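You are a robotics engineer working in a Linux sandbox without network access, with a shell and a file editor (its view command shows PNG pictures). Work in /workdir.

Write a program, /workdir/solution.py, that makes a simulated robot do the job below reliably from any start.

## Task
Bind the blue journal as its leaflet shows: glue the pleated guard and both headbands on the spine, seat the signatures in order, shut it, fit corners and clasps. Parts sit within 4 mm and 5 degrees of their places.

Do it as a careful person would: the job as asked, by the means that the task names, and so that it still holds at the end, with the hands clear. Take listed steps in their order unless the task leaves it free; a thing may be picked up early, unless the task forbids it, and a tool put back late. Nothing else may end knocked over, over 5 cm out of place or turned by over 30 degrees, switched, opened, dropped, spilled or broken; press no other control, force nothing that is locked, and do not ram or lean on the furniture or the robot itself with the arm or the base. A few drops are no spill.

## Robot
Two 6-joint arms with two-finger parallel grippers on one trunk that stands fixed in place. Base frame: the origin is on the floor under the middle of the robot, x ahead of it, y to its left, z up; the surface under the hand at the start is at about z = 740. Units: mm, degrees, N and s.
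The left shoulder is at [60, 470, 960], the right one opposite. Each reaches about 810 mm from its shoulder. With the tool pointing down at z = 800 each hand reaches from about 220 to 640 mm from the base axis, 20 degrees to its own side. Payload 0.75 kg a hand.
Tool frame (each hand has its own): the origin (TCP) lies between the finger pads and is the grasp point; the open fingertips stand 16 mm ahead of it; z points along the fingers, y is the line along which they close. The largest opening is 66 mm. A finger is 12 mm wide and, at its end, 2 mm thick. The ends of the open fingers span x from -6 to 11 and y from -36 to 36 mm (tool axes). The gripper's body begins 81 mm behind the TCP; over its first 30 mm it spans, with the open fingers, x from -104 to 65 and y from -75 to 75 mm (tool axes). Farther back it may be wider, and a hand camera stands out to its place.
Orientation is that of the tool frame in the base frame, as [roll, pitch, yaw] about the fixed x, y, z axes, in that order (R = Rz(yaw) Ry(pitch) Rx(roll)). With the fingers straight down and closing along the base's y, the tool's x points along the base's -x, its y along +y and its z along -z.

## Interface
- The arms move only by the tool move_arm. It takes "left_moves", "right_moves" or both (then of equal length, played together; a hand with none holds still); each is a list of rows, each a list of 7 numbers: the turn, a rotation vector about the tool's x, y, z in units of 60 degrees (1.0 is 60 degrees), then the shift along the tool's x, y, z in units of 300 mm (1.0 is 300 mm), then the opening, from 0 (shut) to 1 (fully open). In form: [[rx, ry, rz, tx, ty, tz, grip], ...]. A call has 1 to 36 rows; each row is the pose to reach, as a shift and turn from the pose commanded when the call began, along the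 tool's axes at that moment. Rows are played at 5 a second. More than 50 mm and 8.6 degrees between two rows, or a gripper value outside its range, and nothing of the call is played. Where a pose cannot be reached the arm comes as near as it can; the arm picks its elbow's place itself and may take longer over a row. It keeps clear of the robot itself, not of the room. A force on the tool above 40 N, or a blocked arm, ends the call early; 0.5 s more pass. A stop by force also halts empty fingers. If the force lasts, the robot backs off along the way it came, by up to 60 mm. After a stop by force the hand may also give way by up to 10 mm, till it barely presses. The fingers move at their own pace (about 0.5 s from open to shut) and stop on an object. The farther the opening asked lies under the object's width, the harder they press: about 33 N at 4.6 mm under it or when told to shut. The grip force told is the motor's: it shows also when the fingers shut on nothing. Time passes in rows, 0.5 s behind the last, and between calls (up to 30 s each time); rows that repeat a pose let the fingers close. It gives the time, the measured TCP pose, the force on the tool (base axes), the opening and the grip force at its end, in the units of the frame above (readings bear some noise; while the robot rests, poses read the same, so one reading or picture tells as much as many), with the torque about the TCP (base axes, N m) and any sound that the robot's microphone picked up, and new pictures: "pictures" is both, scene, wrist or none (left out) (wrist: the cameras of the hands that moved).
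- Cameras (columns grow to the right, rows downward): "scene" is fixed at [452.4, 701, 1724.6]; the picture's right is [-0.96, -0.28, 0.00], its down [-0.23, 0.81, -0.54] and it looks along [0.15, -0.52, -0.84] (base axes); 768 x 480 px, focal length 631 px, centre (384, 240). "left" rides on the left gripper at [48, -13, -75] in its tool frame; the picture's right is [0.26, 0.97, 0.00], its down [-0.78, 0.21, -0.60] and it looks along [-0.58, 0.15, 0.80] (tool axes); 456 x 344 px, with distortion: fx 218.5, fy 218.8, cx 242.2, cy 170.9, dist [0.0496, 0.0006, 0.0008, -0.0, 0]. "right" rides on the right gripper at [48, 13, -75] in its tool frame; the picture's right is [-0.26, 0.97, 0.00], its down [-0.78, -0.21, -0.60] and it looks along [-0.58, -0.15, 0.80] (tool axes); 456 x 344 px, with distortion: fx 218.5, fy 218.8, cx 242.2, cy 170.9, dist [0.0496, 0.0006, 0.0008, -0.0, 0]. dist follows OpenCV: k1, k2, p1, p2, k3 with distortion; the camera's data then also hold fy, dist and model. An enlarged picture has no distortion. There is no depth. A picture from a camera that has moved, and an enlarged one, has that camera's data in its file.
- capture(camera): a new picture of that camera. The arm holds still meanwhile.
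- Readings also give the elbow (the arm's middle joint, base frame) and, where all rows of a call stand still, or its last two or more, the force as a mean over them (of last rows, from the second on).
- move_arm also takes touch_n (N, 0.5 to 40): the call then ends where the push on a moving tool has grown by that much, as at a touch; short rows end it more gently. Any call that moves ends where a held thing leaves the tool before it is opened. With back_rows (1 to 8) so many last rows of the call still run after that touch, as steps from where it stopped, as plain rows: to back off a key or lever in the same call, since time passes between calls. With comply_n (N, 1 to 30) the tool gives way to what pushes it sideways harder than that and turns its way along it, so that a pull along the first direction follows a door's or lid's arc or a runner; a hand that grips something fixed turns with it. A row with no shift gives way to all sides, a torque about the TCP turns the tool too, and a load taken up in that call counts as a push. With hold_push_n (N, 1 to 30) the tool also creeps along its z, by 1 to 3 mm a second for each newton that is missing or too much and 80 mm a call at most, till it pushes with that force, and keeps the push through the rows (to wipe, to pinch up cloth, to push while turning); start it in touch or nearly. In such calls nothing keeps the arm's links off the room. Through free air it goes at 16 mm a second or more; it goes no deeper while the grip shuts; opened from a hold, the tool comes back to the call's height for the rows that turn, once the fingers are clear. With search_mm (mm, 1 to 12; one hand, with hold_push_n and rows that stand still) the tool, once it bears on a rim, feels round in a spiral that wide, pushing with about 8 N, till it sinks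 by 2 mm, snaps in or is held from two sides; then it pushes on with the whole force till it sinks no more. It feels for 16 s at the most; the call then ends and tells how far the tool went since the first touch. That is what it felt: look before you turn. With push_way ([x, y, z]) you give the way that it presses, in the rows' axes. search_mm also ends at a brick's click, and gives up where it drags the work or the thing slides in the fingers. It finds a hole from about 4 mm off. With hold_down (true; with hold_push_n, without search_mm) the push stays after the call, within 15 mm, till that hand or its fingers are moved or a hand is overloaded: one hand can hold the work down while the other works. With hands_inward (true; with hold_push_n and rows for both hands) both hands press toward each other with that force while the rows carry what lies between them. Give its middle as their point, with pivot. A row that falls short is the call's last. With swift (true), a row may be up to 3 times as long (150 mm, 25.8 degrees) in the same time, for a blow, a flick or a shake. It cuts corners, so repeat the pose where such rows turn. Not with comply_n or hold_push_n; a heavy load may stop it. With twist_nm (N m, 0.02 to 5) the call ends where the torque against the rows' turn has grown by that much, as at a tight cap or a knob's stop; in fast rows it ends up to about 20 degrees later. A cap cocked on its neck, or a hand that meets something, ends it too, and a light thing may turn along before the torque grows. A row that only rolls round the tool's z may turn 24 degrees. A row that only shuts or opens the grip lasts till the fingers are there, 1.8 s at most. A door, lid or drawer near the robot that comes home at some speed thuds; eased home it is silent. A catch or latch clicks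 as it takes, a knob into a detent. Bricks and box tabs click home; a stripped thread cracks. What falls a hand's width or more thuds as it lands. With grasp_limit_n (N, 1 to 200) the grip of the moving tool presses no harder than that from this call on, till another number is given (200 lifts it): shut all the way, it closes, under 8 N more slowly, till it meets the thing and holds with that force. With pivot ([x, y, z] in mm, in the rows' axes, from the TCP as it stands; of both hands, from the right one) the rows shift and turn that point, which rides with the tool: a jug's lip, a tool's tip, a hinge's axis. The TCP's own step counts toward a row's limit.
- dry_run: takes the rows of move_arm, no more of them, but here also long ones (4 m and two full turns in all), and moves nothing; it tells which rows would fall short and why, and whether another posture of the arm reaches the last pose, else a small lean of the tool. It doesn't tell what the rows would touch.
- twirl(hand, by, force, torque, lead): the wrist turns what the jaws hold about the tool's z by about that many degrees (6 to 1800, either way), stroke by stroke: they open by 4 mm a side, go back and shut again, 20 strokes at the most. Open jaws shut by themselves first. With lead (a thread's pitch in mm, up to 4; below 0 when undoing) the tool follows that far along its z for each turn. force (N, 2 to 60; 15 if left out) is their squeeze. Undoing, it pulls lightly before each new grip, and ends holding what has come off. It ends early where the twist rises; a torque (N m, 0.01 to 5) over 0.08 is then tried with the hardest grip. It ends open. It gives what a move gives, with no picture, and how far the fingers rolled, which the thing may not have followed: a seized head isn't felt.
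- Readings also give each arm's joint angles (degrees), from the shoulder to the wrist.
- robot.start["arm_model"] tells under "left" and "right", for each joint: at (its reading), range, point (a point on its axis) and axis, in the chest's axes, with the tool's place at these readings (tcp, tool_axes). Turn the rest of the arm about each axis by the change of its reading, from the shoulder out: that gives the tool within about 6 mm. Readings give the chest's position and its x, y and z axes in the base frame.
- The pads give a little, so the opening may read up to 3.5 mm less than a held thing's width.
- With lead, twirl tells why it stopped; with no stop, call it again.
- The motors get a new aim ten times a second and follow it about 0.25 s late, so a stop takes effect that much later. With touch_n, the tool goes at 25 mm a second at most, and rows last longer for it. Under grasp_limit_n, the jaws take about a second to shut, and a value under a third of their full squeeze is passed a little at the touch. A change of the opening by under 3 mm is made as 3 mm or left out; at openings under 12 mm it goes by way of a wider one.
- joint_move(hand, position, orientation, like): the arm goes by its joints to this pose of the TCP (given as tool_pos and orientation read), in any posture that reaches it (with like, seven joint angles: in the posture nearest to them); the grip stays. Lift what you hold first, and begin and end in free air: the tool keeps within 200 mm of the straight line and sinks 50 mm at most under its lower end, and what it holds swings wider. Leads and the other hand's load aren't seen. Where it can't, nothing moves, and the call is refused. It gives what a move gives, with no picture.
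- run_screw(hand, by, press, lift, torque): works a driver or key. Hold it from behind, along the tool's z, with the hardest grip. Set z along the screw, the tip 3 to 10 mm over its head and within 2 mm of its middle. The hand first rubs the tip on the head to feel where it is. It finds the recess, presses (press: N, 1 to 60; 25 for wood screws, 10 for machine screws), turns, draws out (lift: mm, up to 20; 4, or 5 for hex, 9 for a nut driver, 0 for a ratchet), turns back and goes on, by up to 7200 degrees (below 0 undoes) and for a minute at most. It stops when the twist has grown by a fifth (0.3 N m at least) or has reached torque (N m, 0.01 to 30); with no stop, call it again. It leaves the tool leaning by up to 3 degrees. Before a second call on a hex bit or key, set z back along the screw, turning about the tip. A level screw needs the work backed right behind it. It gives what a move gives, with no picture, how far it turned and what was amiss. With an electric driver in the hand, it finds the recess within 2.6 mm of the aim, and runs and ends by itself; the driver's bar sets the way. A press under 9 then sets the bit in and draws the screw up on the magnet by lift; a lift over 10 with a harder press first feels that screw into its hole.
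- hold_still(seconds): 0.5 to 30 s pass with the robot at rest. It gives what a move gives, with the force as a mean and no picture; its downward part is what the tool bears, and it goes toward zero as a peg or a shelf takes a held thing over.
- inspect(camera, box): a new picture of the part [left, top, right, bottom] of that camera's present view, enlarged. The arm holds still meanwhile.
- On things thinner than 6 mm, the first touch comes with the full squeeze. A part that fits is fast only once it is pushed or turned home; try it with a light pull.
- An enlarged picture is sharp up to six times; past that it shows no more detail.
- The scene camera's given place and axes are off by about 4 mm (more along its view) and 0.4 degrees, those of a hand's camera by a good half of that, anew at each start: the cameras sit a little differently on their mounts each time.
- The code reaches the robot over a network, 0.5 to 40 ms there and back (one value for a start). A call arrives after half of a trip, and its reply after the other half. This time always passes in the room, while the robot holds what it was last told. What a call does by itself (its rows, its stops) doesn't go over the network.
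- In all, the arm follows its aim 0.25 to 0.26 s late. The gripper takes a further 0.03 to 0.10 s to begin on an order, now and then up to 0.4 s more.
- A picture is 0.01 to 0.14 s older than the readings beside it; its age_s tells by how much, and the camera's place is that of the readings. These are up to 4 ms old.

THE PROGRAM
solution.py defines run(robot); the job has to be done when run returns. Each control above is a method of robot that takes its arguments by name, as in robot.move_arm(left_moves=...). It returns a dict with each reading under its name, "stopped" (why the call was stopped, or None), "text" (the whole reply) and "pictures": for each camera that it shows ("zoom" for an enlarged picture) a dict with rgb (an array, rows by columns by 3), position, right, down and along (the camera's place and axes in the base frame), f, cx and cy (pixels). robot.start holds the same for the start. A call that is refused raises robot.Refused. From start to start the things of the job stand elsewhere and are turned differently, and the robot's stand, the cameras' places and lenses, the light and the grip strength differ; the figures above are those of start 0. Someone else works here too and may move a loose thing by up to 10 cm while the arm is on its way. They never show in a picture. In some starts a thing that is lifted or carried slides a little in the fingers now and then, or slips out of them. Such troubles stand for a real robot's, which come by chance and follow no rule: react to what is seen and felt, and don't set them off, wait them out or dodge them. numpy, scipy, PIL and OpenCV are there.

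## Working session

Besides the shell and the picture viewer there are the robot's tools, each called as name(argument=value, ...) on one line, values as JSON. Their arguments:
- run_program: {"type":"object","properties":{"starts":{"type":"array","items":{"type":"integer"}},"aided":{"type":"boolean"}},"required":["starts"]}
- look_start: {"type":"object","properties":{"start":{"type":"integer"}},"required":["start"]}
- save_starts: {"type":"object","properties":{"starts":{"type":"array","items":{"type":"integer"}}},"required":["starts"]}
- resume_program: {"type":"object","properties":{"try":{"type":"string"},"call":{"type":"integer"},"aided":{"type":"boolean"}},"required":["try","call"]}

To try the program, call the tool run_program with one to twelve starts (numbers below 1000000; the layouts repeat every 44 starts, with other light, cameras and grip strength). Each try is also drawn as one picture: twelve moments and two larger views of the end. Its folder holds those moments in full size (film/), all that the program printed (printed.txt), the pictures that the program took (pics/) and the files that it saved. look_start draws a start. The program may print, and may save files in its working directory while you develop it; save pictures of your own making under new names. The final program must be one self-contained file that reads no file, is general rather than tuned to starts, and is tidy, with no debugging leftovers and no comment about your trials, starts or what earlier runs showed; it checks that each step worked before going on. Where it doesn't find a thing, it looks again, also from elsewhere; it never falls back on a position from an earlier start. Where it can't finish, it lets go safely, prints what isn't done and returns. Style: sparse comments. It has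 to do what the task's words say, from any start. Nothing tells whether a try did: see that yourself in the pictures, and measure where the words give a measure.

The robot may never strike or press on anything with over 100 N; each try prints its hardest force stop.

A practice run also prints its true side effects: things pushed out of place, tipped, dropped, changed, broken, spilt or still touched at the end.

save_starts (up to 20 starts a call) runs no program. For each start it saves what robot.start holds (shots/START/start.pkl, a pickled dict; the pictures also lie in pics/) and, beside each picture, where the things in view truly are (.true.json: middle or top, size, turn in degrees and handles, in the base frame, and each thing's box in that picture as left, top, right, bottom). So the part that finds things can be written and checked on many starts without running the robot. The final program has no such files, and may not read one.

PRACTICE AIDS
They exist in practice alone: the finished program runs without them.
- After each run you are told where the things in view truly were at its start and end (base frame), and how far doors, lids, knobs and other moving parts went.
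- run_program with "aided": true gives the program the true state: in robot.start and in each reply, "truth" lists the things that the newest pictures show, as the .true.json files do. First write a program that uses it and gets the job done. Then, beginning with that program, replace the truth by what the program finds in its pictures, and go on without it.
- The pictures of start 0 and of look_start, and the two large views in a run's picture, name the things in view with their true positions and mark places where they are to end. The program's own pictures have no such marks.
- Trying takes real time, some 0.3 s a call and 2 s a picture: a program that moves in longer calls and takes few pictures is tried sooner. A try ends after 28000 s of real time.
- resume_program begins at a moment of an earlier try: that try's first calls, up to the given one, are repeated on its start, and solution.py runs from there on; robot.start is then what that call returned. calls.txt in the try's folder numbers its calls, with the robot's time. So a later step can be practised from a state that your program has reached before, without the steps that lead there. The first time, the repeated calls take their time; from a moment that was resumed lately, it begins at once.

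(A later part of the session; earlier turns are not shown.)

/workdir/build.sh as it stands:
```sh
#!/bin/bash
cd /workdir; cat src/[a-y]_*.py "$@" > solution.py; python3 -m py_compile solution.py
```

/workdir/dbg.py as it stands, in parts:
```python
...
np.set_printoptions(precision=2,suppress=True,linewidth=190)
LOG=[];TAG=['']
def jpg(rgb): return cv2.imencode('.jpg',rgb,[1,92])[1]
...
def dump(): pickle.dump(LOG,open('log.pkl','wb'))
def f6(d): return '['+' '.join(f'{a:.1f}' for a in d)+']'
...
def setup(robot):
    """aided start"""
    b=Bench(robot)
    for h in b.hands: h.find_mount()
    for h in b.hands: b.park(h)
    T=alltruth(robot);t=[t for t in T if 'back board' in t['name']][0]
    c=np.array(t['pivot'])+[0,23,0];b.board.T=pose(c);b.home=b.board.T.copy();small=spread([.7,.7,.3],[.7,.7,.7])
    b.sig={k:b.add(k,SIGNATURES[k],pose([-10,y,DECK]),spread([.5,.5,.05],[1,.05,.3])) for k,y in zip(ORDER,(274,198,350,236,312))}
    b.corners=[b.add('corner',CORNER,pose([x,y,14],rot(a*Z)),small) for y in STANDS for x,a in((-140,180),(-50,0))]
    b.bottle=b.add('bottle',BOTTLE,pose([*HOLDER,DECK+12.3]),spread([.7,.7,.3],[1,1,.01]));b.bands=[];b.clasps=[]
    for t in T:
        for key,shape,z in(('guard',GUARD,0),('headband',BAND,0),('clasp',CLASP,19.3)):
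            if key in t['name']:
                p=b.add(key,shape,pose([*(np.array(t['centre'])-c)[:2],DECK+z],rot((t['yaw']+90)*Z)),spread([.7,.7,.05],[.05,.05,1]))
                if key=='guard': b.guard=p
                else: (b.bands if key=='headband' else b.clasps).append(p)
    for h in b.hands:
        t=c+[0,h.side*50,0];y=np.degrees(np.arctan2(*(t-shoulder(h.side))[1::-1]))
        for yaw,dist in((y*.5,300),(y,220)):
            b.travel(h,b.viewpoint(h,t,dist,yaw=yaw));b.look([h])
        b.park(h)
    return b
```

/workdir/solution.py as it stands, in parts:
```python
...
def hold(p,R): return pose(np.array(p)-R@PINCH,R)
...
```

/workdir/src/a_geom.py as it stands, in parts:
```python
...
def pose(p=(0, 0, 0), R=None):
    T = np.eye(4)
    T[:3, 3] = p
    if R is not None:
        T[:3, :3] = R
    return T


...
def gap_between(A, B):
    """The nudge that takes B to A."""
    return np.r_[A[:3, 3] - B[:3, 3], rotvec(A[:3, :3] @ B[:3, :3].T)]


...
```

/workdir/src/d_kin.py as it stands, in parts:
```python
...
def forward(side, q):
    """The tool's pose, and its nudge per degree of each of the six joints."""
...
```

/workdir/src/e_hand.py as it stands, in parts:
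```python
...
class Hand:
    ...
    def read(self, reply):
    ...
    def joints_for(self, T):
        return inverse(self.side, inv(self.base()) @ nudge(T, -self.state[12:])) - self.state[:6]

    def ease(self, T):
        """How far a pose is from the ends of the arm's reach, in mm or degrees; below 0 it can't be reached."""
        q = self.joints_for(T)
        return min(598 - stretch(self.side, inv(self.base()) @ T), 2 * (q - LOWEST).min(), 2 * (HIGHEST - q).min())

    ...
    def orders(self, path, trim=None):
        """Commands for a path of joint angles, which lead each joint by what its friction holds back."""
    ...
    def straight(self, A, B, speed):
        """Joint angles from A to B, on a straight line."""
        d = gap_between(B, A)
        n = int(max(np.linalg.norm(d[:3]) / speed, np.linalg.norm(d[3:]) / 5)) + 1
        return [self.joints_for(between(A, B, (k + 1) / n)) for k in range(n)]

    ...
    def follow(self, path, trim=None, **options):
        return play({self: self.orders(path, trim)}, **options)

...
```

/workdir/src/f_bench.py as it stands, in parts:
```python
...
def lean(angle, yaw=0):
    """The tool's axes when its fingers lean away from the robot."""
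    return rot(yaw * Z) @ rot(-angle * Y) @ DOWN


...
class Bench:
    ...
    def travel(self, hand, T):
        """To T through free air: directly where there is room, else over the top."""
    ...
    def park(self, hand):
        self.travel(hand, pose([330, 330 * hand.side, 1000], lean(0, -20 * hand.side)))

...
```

```bash
cd /workdir && python3 - <<'E'
s=open('dbg.py').read()
s=s.replace("""t=[t for t in T if 'back board' in t['name']][0]
    c=np.array(t['pivot'])+[0,23,0]""","""t=[t for t in T if ' board' in t['name']][0]
    c=np.array(t['pivot'])+[0,23 if 'back' in t['name'] else -23,0]""")
s=s.replace("LOG=[];TAG=['']","""LOG=[];TAG=[''];_f=open('log.txt','w');_print=print
def print(*a): _print(*a,file=_f,flush=True)""")
open('dbg.py','w').write(s)
E
cat > lg <<'E'
#!/bin/bash
# lg START [grep-regex]: the newest log of that start
d=$(ls -d /workdir/runs/*_start$1 | tail -1); grep -E "${2:-.}" $d/log.txt | cut -c1-${3:-220}
E
chmod +x lg; ./build.sh dbg.py e.py
```

```text
(no output)
```

run_program(starts=[11], aided=true)

```text
start 11: the program ran to its end; ended at 93 s after 76 calls; force stops 0; side effects: none; picture: runs/015_start11/film.png
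truly, at the start (base frame, mm): pleated guard middle [577.0, -70.0, 757.0], turned -88.0 degrees; striped headband middle [693.0, -196.0, 744.0], turned 122.0 degrees; striped headband middle [564.0, -214.0, 756.0], turned 137.0 degrees; red tabbed signature middle [542.0, 389.0, 800.0], turned -90.0 degrees; yellow tabbed signature middle [542.0, 313.0, 800.0], turned -90.0 degrees; green tabbed signature middle [542.0, 465.0, 800.0], turned -90.0 degrees; blue tabbed signature middle [542.0, 351.0, 800.0], turned -90.0 degrees; purple tabbed signature middle [542.0, 427.0, 800.0], turned -90.0 degrees; brass corner middle [492.0, -170.0, 776.0], turned -90.0 degrees; brass corner middle [423.0, -170.0, 776.0], turned 90.0 degrees; brass corner middle [492.0, -230.0, 776.0], turned -90.0 degrees; brass corner middle [423.0, -230.0, 776.0], turned 90.0 degrees; brass clasp middle [457.0, -85.0, 760.0], turned -86.0 degrees; brass clasp middle [407.0, -85.0, 760.0], turned -95.0 degrees; case front board middle [552.0, 194.0, 772.0], turned to -0.0 degrees (shut 90.0, open 0.0); case back board middle [552.0, 36.0, 772.0], turned to -0.0 degrees (shut 90.0, open 0.0)
truly, at the end (base frame, mm): pleated guard middle [479.0, -212.0, 757.0], turned -88.0 degrees; striped headband middle [693.0, -196.0, 744.0], turned 122.0 degrees; striped headband middle [466.0, -356.0, 756.0], turned 137.0 degrees; red tabbed signature middle [446.0, 248.0, 800.0], turned -90.0 degrees; yellow tabbed signature middle [446.0, 172.0, 800.0], turned -90.0 degrees; green tabbed signature middle [447.0, 326.0, 800.0], turned -90.0 degrees; blue tabbed signature middle [446.0, 210.0, 800.0], turned -90.0 degrees; purple tabbed signature middle [446.0, 282.0, 800.0], turned -90.0 degrees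; brass corner middle [393.0, -312.0, 776.0], turned -90.0 degrees; brass corner middle [324.0, -311.0, 776.0], turned 90.0 degrees; brass corner middle [393.0, -372.0, 776.0], turned -90.0 degrees; brass corner middle [324.0, -371.0, 776.0], turned 90.0 degrees; brass clasp middle [359.0, -226.0, 760.0], turned -86.0 degrees; brass clasp middle [309.0, -226.0, 760.0], turned -95.0 degrees; nozzle glue bottle middle [519.0, -362.0, 813.0], turned -90.0 degrees; case back board middle [454.0, -106.0, 772.0], turned to -0.0 degrees (shut 90.0, open 0.0)
truly, parts that move: case front board turns from 90 (shut) to 0 (open) degrees: -0 at the start, -0 to -0 on the way, -0 at the end; case back board turns from 90 (shut) to 0 (open) degrees: -0 at the start, -0 to -0 on the way, -0 at the end
```

```bash
cd /workdir && ./lg 11
```

```text
  look0  0.86 | tool [0.4 1.8 0.3 -1.9 2.1 3.3]
  look1  0.88 | tool [-0.1 -0.5 0.0 0.1 -0.1 -0.0]
  loc 2 right 0.79 [1.0 1.2 3.0 -1.5 -0.8 0.8]
  look2  0.79 | tool [1.0 1.3 3.1 -1.5 -0.7 0.8]
  look3  0.8 | tool [-0.3 -0.0 -1.5 -0.1 0.1 0.3]
left ease 64.69569362132987 room 0.6037994885059041 [-0.28 35.65 94.53  2.82 49.44 -6.5 ]
  look4 grab 0.74 | tool [0.9 -0.0 -0.2 -0.1 0.1 -0.0]
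 settle [ 0.91  0.88  0.73 -0.11 -0.06 -0.21] [ 0.05  0.11  0.03  0.07  0.06 -0.08]
  look6 grab 0.72 | tool [-0.8 0.0 0.4 0.4 -0.0 0.3]
 settle [-1.4   0.48 -1.71  0.36  0.35  0.22] [ 0.16  0.15  0.06 -0.   -0.01  0.13]
 gap 18.6 20.9 [-1.1  0.7 10.7] [2.3 0.3 3.0 -0.2 -0.5 -0.2]
right ease 64.59769922329693 room 7.899999999999977 [30.35 35.7  91.28  1.33 52.03 31.53]
  look7 grab 0.78 | tool [0.1 -0.6 -1.2 -0.1 -0.2 0.1]
 settle [-0.16 -0.08 -0.2   0.12  0.09 -0.06] [-0.14  0.03  0.19 -0.01 -0.14 -0.08]
  look9 grab 0.81 | tool [0.1 0.2 -0.1 -0.1 -0.0 -0.1]
 settle [-0.75 -0.34  0.63 -0.03  0.01  0.  ] [ 0.06  0.09  0.16 -0.   -0.01  0.03]
 gap 4.0 21.2 [-0.2 -0.4  5.4] [-0.3 0.1 -1.1 -0.0 0.1 0.0]
1 True [-14.6 -18.3 0.1 0.3 -0.0 0.3][9.1 2.6 -3.5] [-16.2 -18.2 0.3 0.5 -0.1 0.1][9.2 7.6 -6.8]
2 True [-32.0 -42.6 0.3 0.3 -0.4 0.5][7.7 2.4 -3.1] [-33.2 -42.6 0.3 0.5 -0.0 0.1][7.9 5.6 -7.1]
3 True [-46.7 -67.4 0.2 0.4 -0.4 0.4][7.6 2.2 -2.5] [-50.6 -67.2 0.6 0.2 -0.2 -0.2][8.8 6.6 -9.1]
4 True [-64.7 -91.9 0.5 0.1 -0.3 0.4][7.8 2.0 -2.9] [-66.1 -92.0 0.8 0.3 -0.2 0.0][7.4 4.4 -10.0]
5 True [-81.3 -116.7 0.7 0.2 -0.2 0.4][6.8 1.6 -4.3] [-82.2 -116.9 0.8 0.2 -0.2 0.0][6.7 3.7 -9.1]
6 True [-96.5 -141.4 0.5 0.4 -0.3 0.3][5.9 2.7 -2.4] [-98.5 -141.2 1.1 0.4 -0.3 0.0][7.5 3.8 -11.2]
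  T case front board [455.0, 53.0, 772.0] None None -0.0
yield [-96.6 -141.5 0.5 0.2 -0.2 0.3][1.8 0.5 -4.3] [-98.9 -141.4 1.1 0.1 -0.3 -0.2][2.9 -0.3 -5.9]
left [-96.5 -141.6 0.6 0.2 -0.3 0.3]
right [-98.9 -140.2 1.1 0.4 -0.3 0.1]
  T pleated guard [479.0, -212.0, 757.0] -88.0 0 
  T striped headband [693.0, -196.0, 744.0] 122.0 90 
  T striped headband [466.0, -356.0, 756.0] 137.0 0 
  T red tabbed signature [446.0, 248.0, 800.0] -90.0 0 
  T yellow tabbed signature [446.0, 172.0, 800.0] -90.0 0 
  T green tabbed signature [447.0, 326.0, 800.0] -90.0 4 
  T blue tabbed signature [446.0, 210.0, 800.0] -90.0 0 
  T purple tabbed signature [446.0, 282.0, 800.0] -90.0 4 
  T brass corner [393.0, -312.0, 776.0] -90.0 0 
  T brass corner [324.0, -311.0, 776.0] 90.0 0 
  T brass corner [393.0, -372.0, 776.0] -90.0 0 
  T brass corner [324.0, -371.0, 776.0] 90.0 0 
  T brass clasp [359.0, -226.0, 760.0] -86.0 0 
  T brass clasp [309.0, -226.0, 760.0] -95.0 0 
  T nozzle glue bottle [519.0, -362.0, 813.0] -90.0 0 
  T case back board [454.0, -106.0, 772.0] None None -0.0
```

```bash
cd /workdir
cat > e.py <<'E'
def run(robot):
  try:
    b=Bench(robot)
    for h in b.hands: b.park(h)
    for h in b.hands:
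      for p,L,yaw in(([450,-30*h.side*-1+0,900],35,0),([480,350*h.side,860],0,0),([400,150*h.side,830],10,90*h.side*-1)):
        T=pose(p,lean(L,yaw));print(h.name,p,h.ease(T),h.joints_for(T))
        run=-15*Z;start=pose(-run)@T;b.travel(h,pose(30*Z)@T)
        for mode in(0,1):
          trim=np.zeros(6)
          for k in range(4):
            a,g=h.joints_for(start),h.joints_for(T);way=np.where(g>=a,1,-1)
            back=a-way*np.maximum(0.4*np.abs(g-a),[.5,.3,.3,.5,.5,.7])
            h.follow([back,back],trim)
            if mode==0: path=[a]+h.straight(start,T,5)
            else: path=[a]+h.straight(start,T,2.5)
            h.follow(path);m=gap_between(T,h.tool.T);e=h.goal-h.q
            if k==3: q=h.q;h.read(robot.hold_still(seconds=1));print('    creep',h.q-q)
            print('  ',mode,k,f6(m),e)
            trim=trim+e*(1 if k==0 else .7)
      b.park(h)
  finally: dump()
E
./build.sh dbg.py e.py
```

```text
(no output)
```

run_program(starts=[11])

```text
start 11: the program ran to its end; ended at 186 s after 120 calls; force stops 0; side effects: none; picture: runs/016_start11/film.png
truly, at the start (base frame, mm): pleated guard middle [577.0, -70.0, 757.0], turned -88.0 degrees; striped headband middle [693.0, -196.0, 744.0], turned 122.0 degrees; striped headband middle [564.0, -214.0, 756.0], turned 137.0 degrees; red tabbed signature middle [542.0, 389.0, 800.0], turned -90.0 degrees; yellow tabbed signature middle [542.0, 313.0, 800.0], turned -90.0 degrees; green tabbed signature middle [542.0, 465.0, 800.0], turned -90.0 degrees; blue tabbed signature middle [542.0, 351.0, 800.0], turned -90.0 degrees; purple tabbed signature middle [542.0, 427.0, 800.0], turned -90.0 degrees; brass corner middle [492.0, -170.0, 776.0], turned -90.0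 degrees; brass corner middle [423.0, -170.0, 776.0], turned 90.0 degrees; brass corner middle [492.0, -230.0, 776.0], turned -90.0 degrees; brass corner middle [423.0, -230.0, 776.0], turned 90.0 degrees; brass clasp middle [457.0, -85.0, 760.0], turned -86.0 degrees; brass clasp middle [407.0, -85.0, 760.0], turned -95.0 degrees; case front board middle [552.0, 194.0, 772.0], turned to -0.0 degrees (shut 90.0, open 0.0); case back board middle [552.0, 36.0, 772.0], turned to -0.0 degrees (shut 90.0, open 0.0)
truly, at the end (base frame, mm): pleated guard middle [577.0, -70.0, 757.0], turned -88.0 degrees; striped headband middle [693.0, -196.0, 744.0], turned 122.0 degrees; striped headband middle [564.0, -214.0, 756.0], turned 137.0 degrees; red tabbed signature middle [542.0, 391.0, 800.0], turned -90.0 degrees; yellow tabbed signature middle [542.0, 313.0, 800.0], turned -90.0 degrees; green tabbed signature middle [542.0, 465.0, 800.0], turned -90.0 degrees; blue tabbed signature middle [542.0, 351.0, 800.0], turned -90.0 degrees; purple tabbed signature middle [542.0, 427.0, 800.0], turned -90.0 degrees; brass corner middle [492.0, -170.0, 776.0], turned -90.0 degrees; brass corner middle [423.0, -170.0, 776.0], turned 90.0 degrees; brass corner middle [492.0, -230.0, 776.0], turned -90.0 degrees; brass corner middle [423.0, -230.0, 776.0], turned 90.0 degrees; brass clasp middle [457.0, -85.0, 760.0], turned -86.0 degrees; brass clasp middle [407.0, -85.0, 760.0], turned -95.0 degrees; case front board middle [552.0, 194.0, 772.0], turned to -0.0 degrees (shut 90.0, open 0.0); nozzle glue bottle middle [617.0, -220.0, 813.0], turned -90.0 degrees
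truly, parts that move: case front board turns from 90 (shut) to 0 (open) degrees: -0 at the start, -0 to -0 on the way, -0 at the end; case back board turns from 90 (shut) to 0 (open) degrees: -0 at the start, -0 to -0 on the way, -0 at the end
```

```bash
cd /workdir && ./lg 11
```

```text
left [450, 30, 900] 58.59635075758533 [ 57.95  38.7   69.42 -35.41  57.04  73.75]
   0 0 [1.0 2.2 -1.4 0.4 -0.3 -0.0] [-0.08 -0.06  0.51 -0.62 -0.22  0.25]
   0 1 [0.7 -0.0 0.3 -0.1 0.2 -0.3] [-0.17 -0.05 -0.05  0.38 -0.19 -0.55]
   0 2 [0.7 -0.6 0.1 -0.2 -0.0 0.1] [-0.05  0.12 -0.24  0.08 -0.02  0.04]
    creep [ 0.   -0.01  0.1  -0.01 -0.05  0.03]
   0 3 [-1.3 -0.2 -0.7 -0.0 0.1 -0.1] [ 0.11 -0.09  0.28 -0.02 -0.13  0.13]
   1 0 [0.7 0.7 -1.5 0.4 -0.3 -0.1] [ 0.02  0.17  0.09 -0.49 -0.02  0.16]
   1 1 [1.6 0.3 0.4 0.0 0.0 0.0] [-0.16  0.12 -0.3   0.09  0.1  -0.26]
   1 2 [0.3 2.0 0.6 -0.2 0.3 0.1] [-0.25 -0.35  0.39  0.43 -0.15 -0.25]
    creep [-0.01  0.    0.05 -0.01 -0.08 -0.03]
   1 3 [-1.1 -1.1 0.2 -0.2 -0.4 -0.2] [ 0.22 -0.17  0.43 -0.49 -0.45  0.52]
left [480, 350, 860] 87.76894451665876 [15.95 24.12 95.83 -0.   60.05 15.95]
   0 0 [-0.8 1.0 -3.1 -0.2 0.2 0.2] [-0.2   0.21  0.32  0.26 -0.37 -0.09]
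   0 1 [-0.4 0.5 -0.2 0.3 0.1 -0.4] [ 0.07  0.04 -0.02 -0.3   0.17 -0.17]
   0 2 [-0.7 0.7 0.6 0.2 -0.1 0.0] [ 0.04 -0.23  0.26 -0.25 -0.09  0.2 ]
    creep [ 0.03  0.15 -0.    0.03 -0.03  0.01]
   0 3 [0.5 0.2 -0.2 -0.2 0.3 0.0] [-0.16  0.23 -0.34  0.29  0.36 -0.28]
   1 0 [-1.6 1.7 -2.3 0.0 0.2 0.0] [-0.16 -0.01  0.52  0.02 -0.33 -0.16]
   1 1 [1.3 1.1 -0.3 -0.1 0.0 -0.0] [-0.22  0.2  -0.26  0.1   0.09 -0.31]
   1 2 [0.1 -1.0 -0.1 0.2 0.3 -0.0] [ 0.16  0.28 -0.46 -0.09  0.55  0.18]
    creep [ 0.    0.03  0.04  0.01 -0.02 -0.  ]
   1 3 [-0.2 0.5 -0.0 -0.3 0.0 0.1] [-0.18 -0.1   0.16  0.3  -0.13 -0.19]
left [400, 150, 830] 67.63708120942336 [ 40.    28.54  95.61  10.03  49.82 -56.07]
   0 0 [-0.4 1.3 -2.5 0.1 0.2 0.3] [-0.1   0.2   0.21  0.06 -0.16  0.11]
   0 1 [0.6 0.5 0.3 -0.0 0.0 -0.3] [-0.12  0.01 -0.09  0.07  0.13 -0.41]
   0 2 [-0.0 -0.6 0.8 -0.1 -0.2 0.2] [ 0.1  -0.16  0.12 -0.09 -0.25  0.29]
    creep [-0.02  0.13  0.02  0.11  0.01 -0.11]
   0 3 [0.6 1.9 -2.1 0.1 0.4 0.3] [-0.3   0.26 -0.    0.22  0.11 -0.08]
   1 0 [-0.2 2.3 -1.9 0.2 0.2 0.1] [-0.22  0.07  0.29  0.07 -0.07 -0.19]
   1 1 [-0.3 -0.1 -0.2 -0.1 -0.1 0.3] [ 0.04 -0.09  0.22  0.02 -0.3   0.32]
   1 2 [-0.8 -0.8 -0.4 -0.1 -0.0 -0.1] [ 0.11  0.    0.1   0.1  -0.16 -0.12]
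    creep [-0.01  0.04  0.01  0.02  0.03 -0.01]
   1 3 [1.2 0.8 -0.5 0.1 0.2 0.1] [-0.19  0.21 -0.27  0.02  0.27 -0.09]
right [450, -30, 900] 58.59635075758533 [ 57.95  38.7   69.42 -35.41  57.04  73.75]
   0 0 [0.6 -0.1 -0.5 -0.1 -0.1 0.3] [-0.04  0.02  0.13 -0.19 -0.24 -0.16]
   0 1 [0.2 0.2 0.6 -0.1 -0.2 -0.0] [ 0.08  0.04 -0.1  -0.3   0.13  0.14]
   0 2 [0.1 -1.1 -0.4 -0.0 -0.0 -0.2] [-0.05 -0.09  0.24 -0.1  -0.04  0.25]
    creep [ 0.01  0.16  0.02 -0.02 -0.02  0.01]
   0 3 [-0.8 0.3 0.0 0.1 0.1 0.2] [ 0.02 -0.12  0.16  0.19 -0.16 -0.15]
   1 0 [0.6 -0.6 -0.8 -0.3 -0.2 0.4] [-0.02  0.    0.25 -0.38 -0.23 -0.16]
   1 1 [0.7 -0.9 -1.4 0.1 0.1 -0.2] [-0.15  0.07  0.1   0.11 -0.13  0.15]
   1 2 [0.4 -0.7 -0.1 -0.2 0.1 -0.2] [-0.05  0.12 -0.24  0.09  0.36 -0.06]
    creep [0.   0.04 0.02 0.01 0.01 0.01]
   1 3 [-0.4 -0.0 0.7 0.2 -0.2 0.1] [ 0.04 -0.25  0.39 -0.19 -0.34  0.23]
right [480, -350, 860] 87.76894451665876 [15.95 24.12 95.83  0.   60.05 15.95]
   0 0 [-1.0 -1.7 -3.4 0.1 0.3 -0.0] [-0.25  0.22  0.39  0.18 -0.36 -0.3 ]
   0 1 [-0.5 -0.9 0.5 -0.1 -0.1 -0.1] [-0.05 -0.21  0.25 -0.12 -0.12  0.13]
   0 2 [0.0 0.6 1.3 -0.3 0.0 -0.0] [ 0.21 -0.03 -0.23 -0.34  0.37  0.41]
    creep [-0.    0.01  0.1   0.01 -0.06 -0.  ]
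   0 3 [-0.3 -0.4 0.3 0.1 0.2 0.1] [-0.12  0.02 -0.1   0.2   0.28 -0.29]
   1 0 [-1.6 -1.0 -2.9 -0.1 0.2 0.1] [-0.06  0.11  0.46 -0.02 -0.33 -0.15]
   1 1 [0.0 -0.6 0.4 -0.1 0.3 -0.1] [-0.08  0.1  -0.26  0.02  0.45  0.02]
   1 2 [0.8 1.3 0.1 0.2 -0.1 -0.2] [ 0.06  0.09 -0.18  0.18 -0.06  0.21]
    creep [ 0.    0.01  0.04  0.01 -0.03 -0.  ]
   1 3 [0.0 -1.5 0.1 -0.0 -0.1 0.2] [-0.16 -0.1   0.15 -0.08 -0.1  -0.29]
right [400, -150, 830] 67.63708120942336 [ 40.    28.54  95.61  10.03  49.82 -56.07]
   0 0 [-0.7 -1.4 -2.9 -0.0 0.5 -0.1] [-0.21  0.28  0.17  0.43 -0.02 -0.36]
   0 1 [0.5 -0.4 0.1 0.0 -0.0 -0.1] [-0.08 -0.01  0.01  0.02 -0.04  0.02]
   0 2 [-0.5 -0.2 -0.3 -0.3 -0.2 -0.2] [ 0.2  -0.07  0.16 -0.52 -0.17  0.62]
    creep [-0.    0.01  0.07  0.   -0.05 -0.01]
   0 3 [0.5 -0.1 0.8 -0.0 0.2 -0.1] [-0.1   0.05 -0.28  0.1   0.41 -0.  ]
   1 0 [-1.5 -1.8 -2.2 -0.2 0.5 -0.2] [-0.12  0.1   0.31  0.2   0.06  0.01]
   1 1 [0.3 1.0 0.3 -0.0 -0.1 0.2] [ 0.1   0.09 -0.22 -0.09  0.08  0.  ]
   1 2 [1.0 -0.1 -0.9 0.0 -0.2 -0.2] [-0.05  0.12  0.   -0.07 -0.29  0.15]
    creep [ 0.05  0.04  0.04 -0.01 -0.02  0.02]
   1 3 [-0.1 -0.1 0.4 0.2 0.0 -0.1] [-0.06 -0.1   0.11  0.19 -0.07 -0.08]
```

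```bash
cd /workdir && cat > e.py <<'E'
def jm(h,q):
    o=h.orders([q])[0];h.order=o;h.aim=forward(h.side,o)[0]
    h.read(h.robot.joint_move(hand=h.name,position=h.aim[:3,3].tolist(),orientation=Rotation.from_matrix(h.aim[:3,:3]).as_euler('xyz',degrees=True).tolist(),like=np.insert(o,2,0).tolist()))
def run(robot):
  try:
    b=Bench(robot);rng=np.random.default_rng(0)
    for h in b.hands: b.park(h)
    h=b.right
    for p,L,yaw in(([450,-30,930],35,0),([430,-300,920],0,0)):
        T0=pose(p,lean(L,yaw));b.travel(h,pose(30*Z)@T0)
        for mode in('rows5','rest3','row15','jm15','jm5','rows1.5'):
          M=[];E=[];t0=h.reply['clock']
          for k in range(9):
            T=pose(rng.uniform(-1.5,1.5,3))@T0;start=pose(15*Z)@T
            a,g=h.joints_for(start),h.joints_for(T);way=np.where(g>=a,1,-1)
            back=a-way*np.maximum(0.4*np.abs(g-a),[.5,.3,.3,.5,.5,.7])
            h.follow([back,back],np.zeros(6))
            if mode=='rows5': h.follow([a]+h.straight(start,T,5))
            if mode=='rows1.5': h.follow([a]+h.straight(start,T,1.5))
            if mode=='rest3': h.follow([a]+h.straight(start,T,5)+[g]*4)
            if mode=='row15': h.follow([a,g])
            if mode=='jm15': jm(h,a);jm(h,g)
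            if mode=='jm5':
                for q in [a]+h.straight(start,T,5.1): jm(h,q)
            M.append(gap_between(T,h.tool.T));E.append(h.goal-h.q)
          print(mode,'t',round((h.reply['clock']-t0)/9,1),'mean',np.mean(M,0),'sd',np.std(M,0),'qsd',np.std(E,0))
    print(h.reply['text'])
  finally: dump()
E
./build.sh dbg.py e.py
```

```text
(no output)
```

run_program(starts=[11])

```text
start 11: the program ran to its end; ended at 335 s after 294 calls; force stops 0; side effects: none; picture: runs/017_start11/film.png
truly, at the start (base frame, mm): pleated guard middle [577.0, -70.0, 757.0], turned -88.0 degrees; striped headband middle [693.0, -196.0, 744.0], turned 122.0 degrees; striped headband middle [564.0, -214.0, 756.0], turned 137.0 degrees; red tabbed signature middle [542.0, 389.0, 800.0], turned -90.0 degrees; yellow tabbed signature middle [542.0, 313.0, 800.0], turned -90.0 degrees; green tabbed signature middle [542.0, 465.0, 800.0], turned -90.0 degrees; blue tabbed signature middle [542.0, 351.0, 800.0], turned -90.0 degrees; purple tabbed signature middle [542.0, 427.0, 800.0], turned -90.0 degrees; brass corner middle [492.0, -170.0, 776.0], turned -90.0 degrees; brass corner middle [423.0, -170.0, 776.0], turned 90.0 degrees; brass corner middle [492.0, -230.0, 776.0], turned -90.0 degrees; brass corner middle [423.0, -230.0, 776.0], turned 90.0 degrees; brass clasp middle [457.0, -85.0, 760.0], turned -86.0 degrees; brass clasp middle [407.0, -85.0, 760.0], turned -95.0 degrees; case front board middle [552.0, 194.0, 772.0], turned to -0.0 degrees (shut 90.0, open 0.0); case back board middle [552.0, 36.0, 772.0], turned to -0.0 degrees (shut 90.0, open 0.0)
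truly, at the end (base frame, mm): pleated guard middle [577.0, -70.0, 757.0], turned -88.0 degrees; striped headband middle [693.0, -196.0, 744.0], turned 122.0 degrees; striped headband middle [564.0, -214.0, 756.0], turned 137.0 degrees; red tabbed signature middle [542.0, 389.0, 800.0], turned -90.0 degrees; yellow tabbed signature middle [542.0, 313.0, 800.0], turned -90.0 degrees; green tabbed signature middle [542.0, 465.0, 800.0], turned -90.0 degrees; blue tabbed signature middle [542.0, 351.0, 800.0], turned -90.0 degrees; purple tabbed signature middle [542.0, 427.0, 800.0], turned -90.0 degrees; brass corner middle [492.0, -170.0, 776.0], turned -90.0 degrees; brass corner middle [423.0, -170.0, 776.0], turned 90.0 degrees; brass corner middle [492.0, -230.0, 776.0], turned -90.0 degrees; brass corner middle [423.0, -230.0, 776.0], turned 90.0 degrees; brass clasp middle [457.0, -85.0, 760.0], turned -86.0 degrees; brass clasp middle [407.0, -85.0, 760.0], turned -95.0 degrees; nozzle glue bottle middle [617.0, -220.0, 813.0], turned -90.0 degrees; black collar middle [645.0, -465.0, 746.0], turned -90.0 degrees
truly, parts that move: case front board turns from 90 (shut) to 0 (open) degrees: -0 at the start, -0 to -0 on the way, -0 at the end; case back board turns from 90 (shut) to 0 (open) degrees: -0 at the start, -0 to -0 on the way, -0 at the end
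```

```bash
cd /workdir && ./lg 11
```

```text
rows5 t 2.5 mean [ 1.34 -1.22 -1.23 -0.27 -0.15  0.11] sd [0.7  0.44 0.46 0.09 0.09 0.08] qsd [0.08 0.14 0.28 0.15 0.14 0.21]
rest3 t 3.3 mean [ 1.18 -0.98 -0.23 -0.3  -0.17  0.11] sd [0.51 0.65 0.52 0.13 0.09 0.08] qsd [0.09 0.12 0.3  0.16 0.27 0.18]
row15 t 1.9 mean [ 1.71 -1.   -1.48 -0.37 -0.19  0.18] sd [0.78 0.58 0.76 0.12 0.09 0.11] qsd [0.11 0.15 0.27 0.15 0.2  0.26]
jm15 t 2.5 mean [ 0.78 -1.26 -1.32 -0.31 -0.18  0.14] sd [0.31 0.2  0.26 0.1  0.07 0.13] qsd [0.03 0.13 0.21 0.08 0.2  0.15]
jm5 t 3.9 mean [ 1.08 -1.02 -1.29 -0.31 -0.18  0.06] sd [0.38 0.36 0.43 0.12 0.12 0.11] qsd [0.06 0.11 0.24 0.14 0.22 0.21]
rows1.5 t 3.9 mean [ 1.36 -1.08 -1.04 -0.26 -0.25  0.08] sd [0.61 0.46 0.48 0.13 0.12 0.15] qsd [0.07 0.13 0.21 0.13 0.2  0.19]
rows5 t 2.5 mean [-0.75 -1.26 -2.73 -0.12  0.42  0.04] sd [0.45 0.49 0.32 0.1  0.11 0.13] qsd [0.08 0.07 0.11 0.13 0.12 0.18]
rest3 t 3.3 mean [-0.35 -1.88 -2.05 -0.08  0.29 -0.1 ] sd [0.34 0.59 0.47 0.07 0.11 0.21] qsd [0.09 0.1  0.15 0.11 0.15 0.17]
row15 t 1.9 mean [-0.89 -1.18 -2.55 -0.08  0.39  0.  ] sd [0.54 0.73 0.43 0.07 0.03 0.05] qsd [0.08 0.12 0.16 0.07 0.1  0.06]
jm15 t 2.5 mean [-0.96 -1.01 -2.71 -0.05  0.33 -0.09] sd [0.38 0.34 0.24 0.07 0.08 0.12] qsd [0.06 0.06 0.09 0.09 0.07 0.12]
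jm5 t 3.9 mean [-0.83 -1.05 -2.54 -0.11  0.28 -0.05] sd [0.19 0.28 0.2  0.08 0.12 0.11] qsd [0.05 0.07 0.09 0.12 0.11 0.17]
rows1.5 t 3.9 mean [-0.79 -1.32 -2.51 -0.06  0.27 -0.  ] sd [0.37 0.61 0.41 0.07 0.14 0.07] qsd [0.09 0.1  0.13 0.1  0.16 0.11]
clock: 334.7
left_tool_pos: [328.6, 329.2, 1007.8]
left_orientation: [-180.0, 1.6, 159.6]
left_force: [0.0, -0.1, -0.2]
left_moment: [0.02, -0.03, 0.01]
left_finger_gap: 66.0
left_gripper_force: 0.1
left_joint angles: [27.8, -10.6, 0.0, 111.8, -0.2, 77.2, 7.4]
left_elbow: [63.0, 467.9, 1265.7]
right_tool_pos: [430.7, -296.8, 921.3]
right_orientation: [-180.0, 0.2, -180.0]
right_force: [0.2, -0.5, 2.3]
right_moment: [-0.08, 0.11, 0.04]
right_finger_gap: 66.0
right_gripper_force: 0.1
right_joint angles: [25.0, 14.2, 0.0, 98.4, 0.0, 67.2, 25.0]
right_elbow: [179.2, -413.9, 1236.0]
right joints allow a turn about the tool's z of: [150.0, -200.0]
chest position: [0.1, 0.0, 960.1]
chest axes: [[1.0, 0.0, 0.0], [0.0, 1.0, 0.0], [0.0, 0.0, 1.0]]
```

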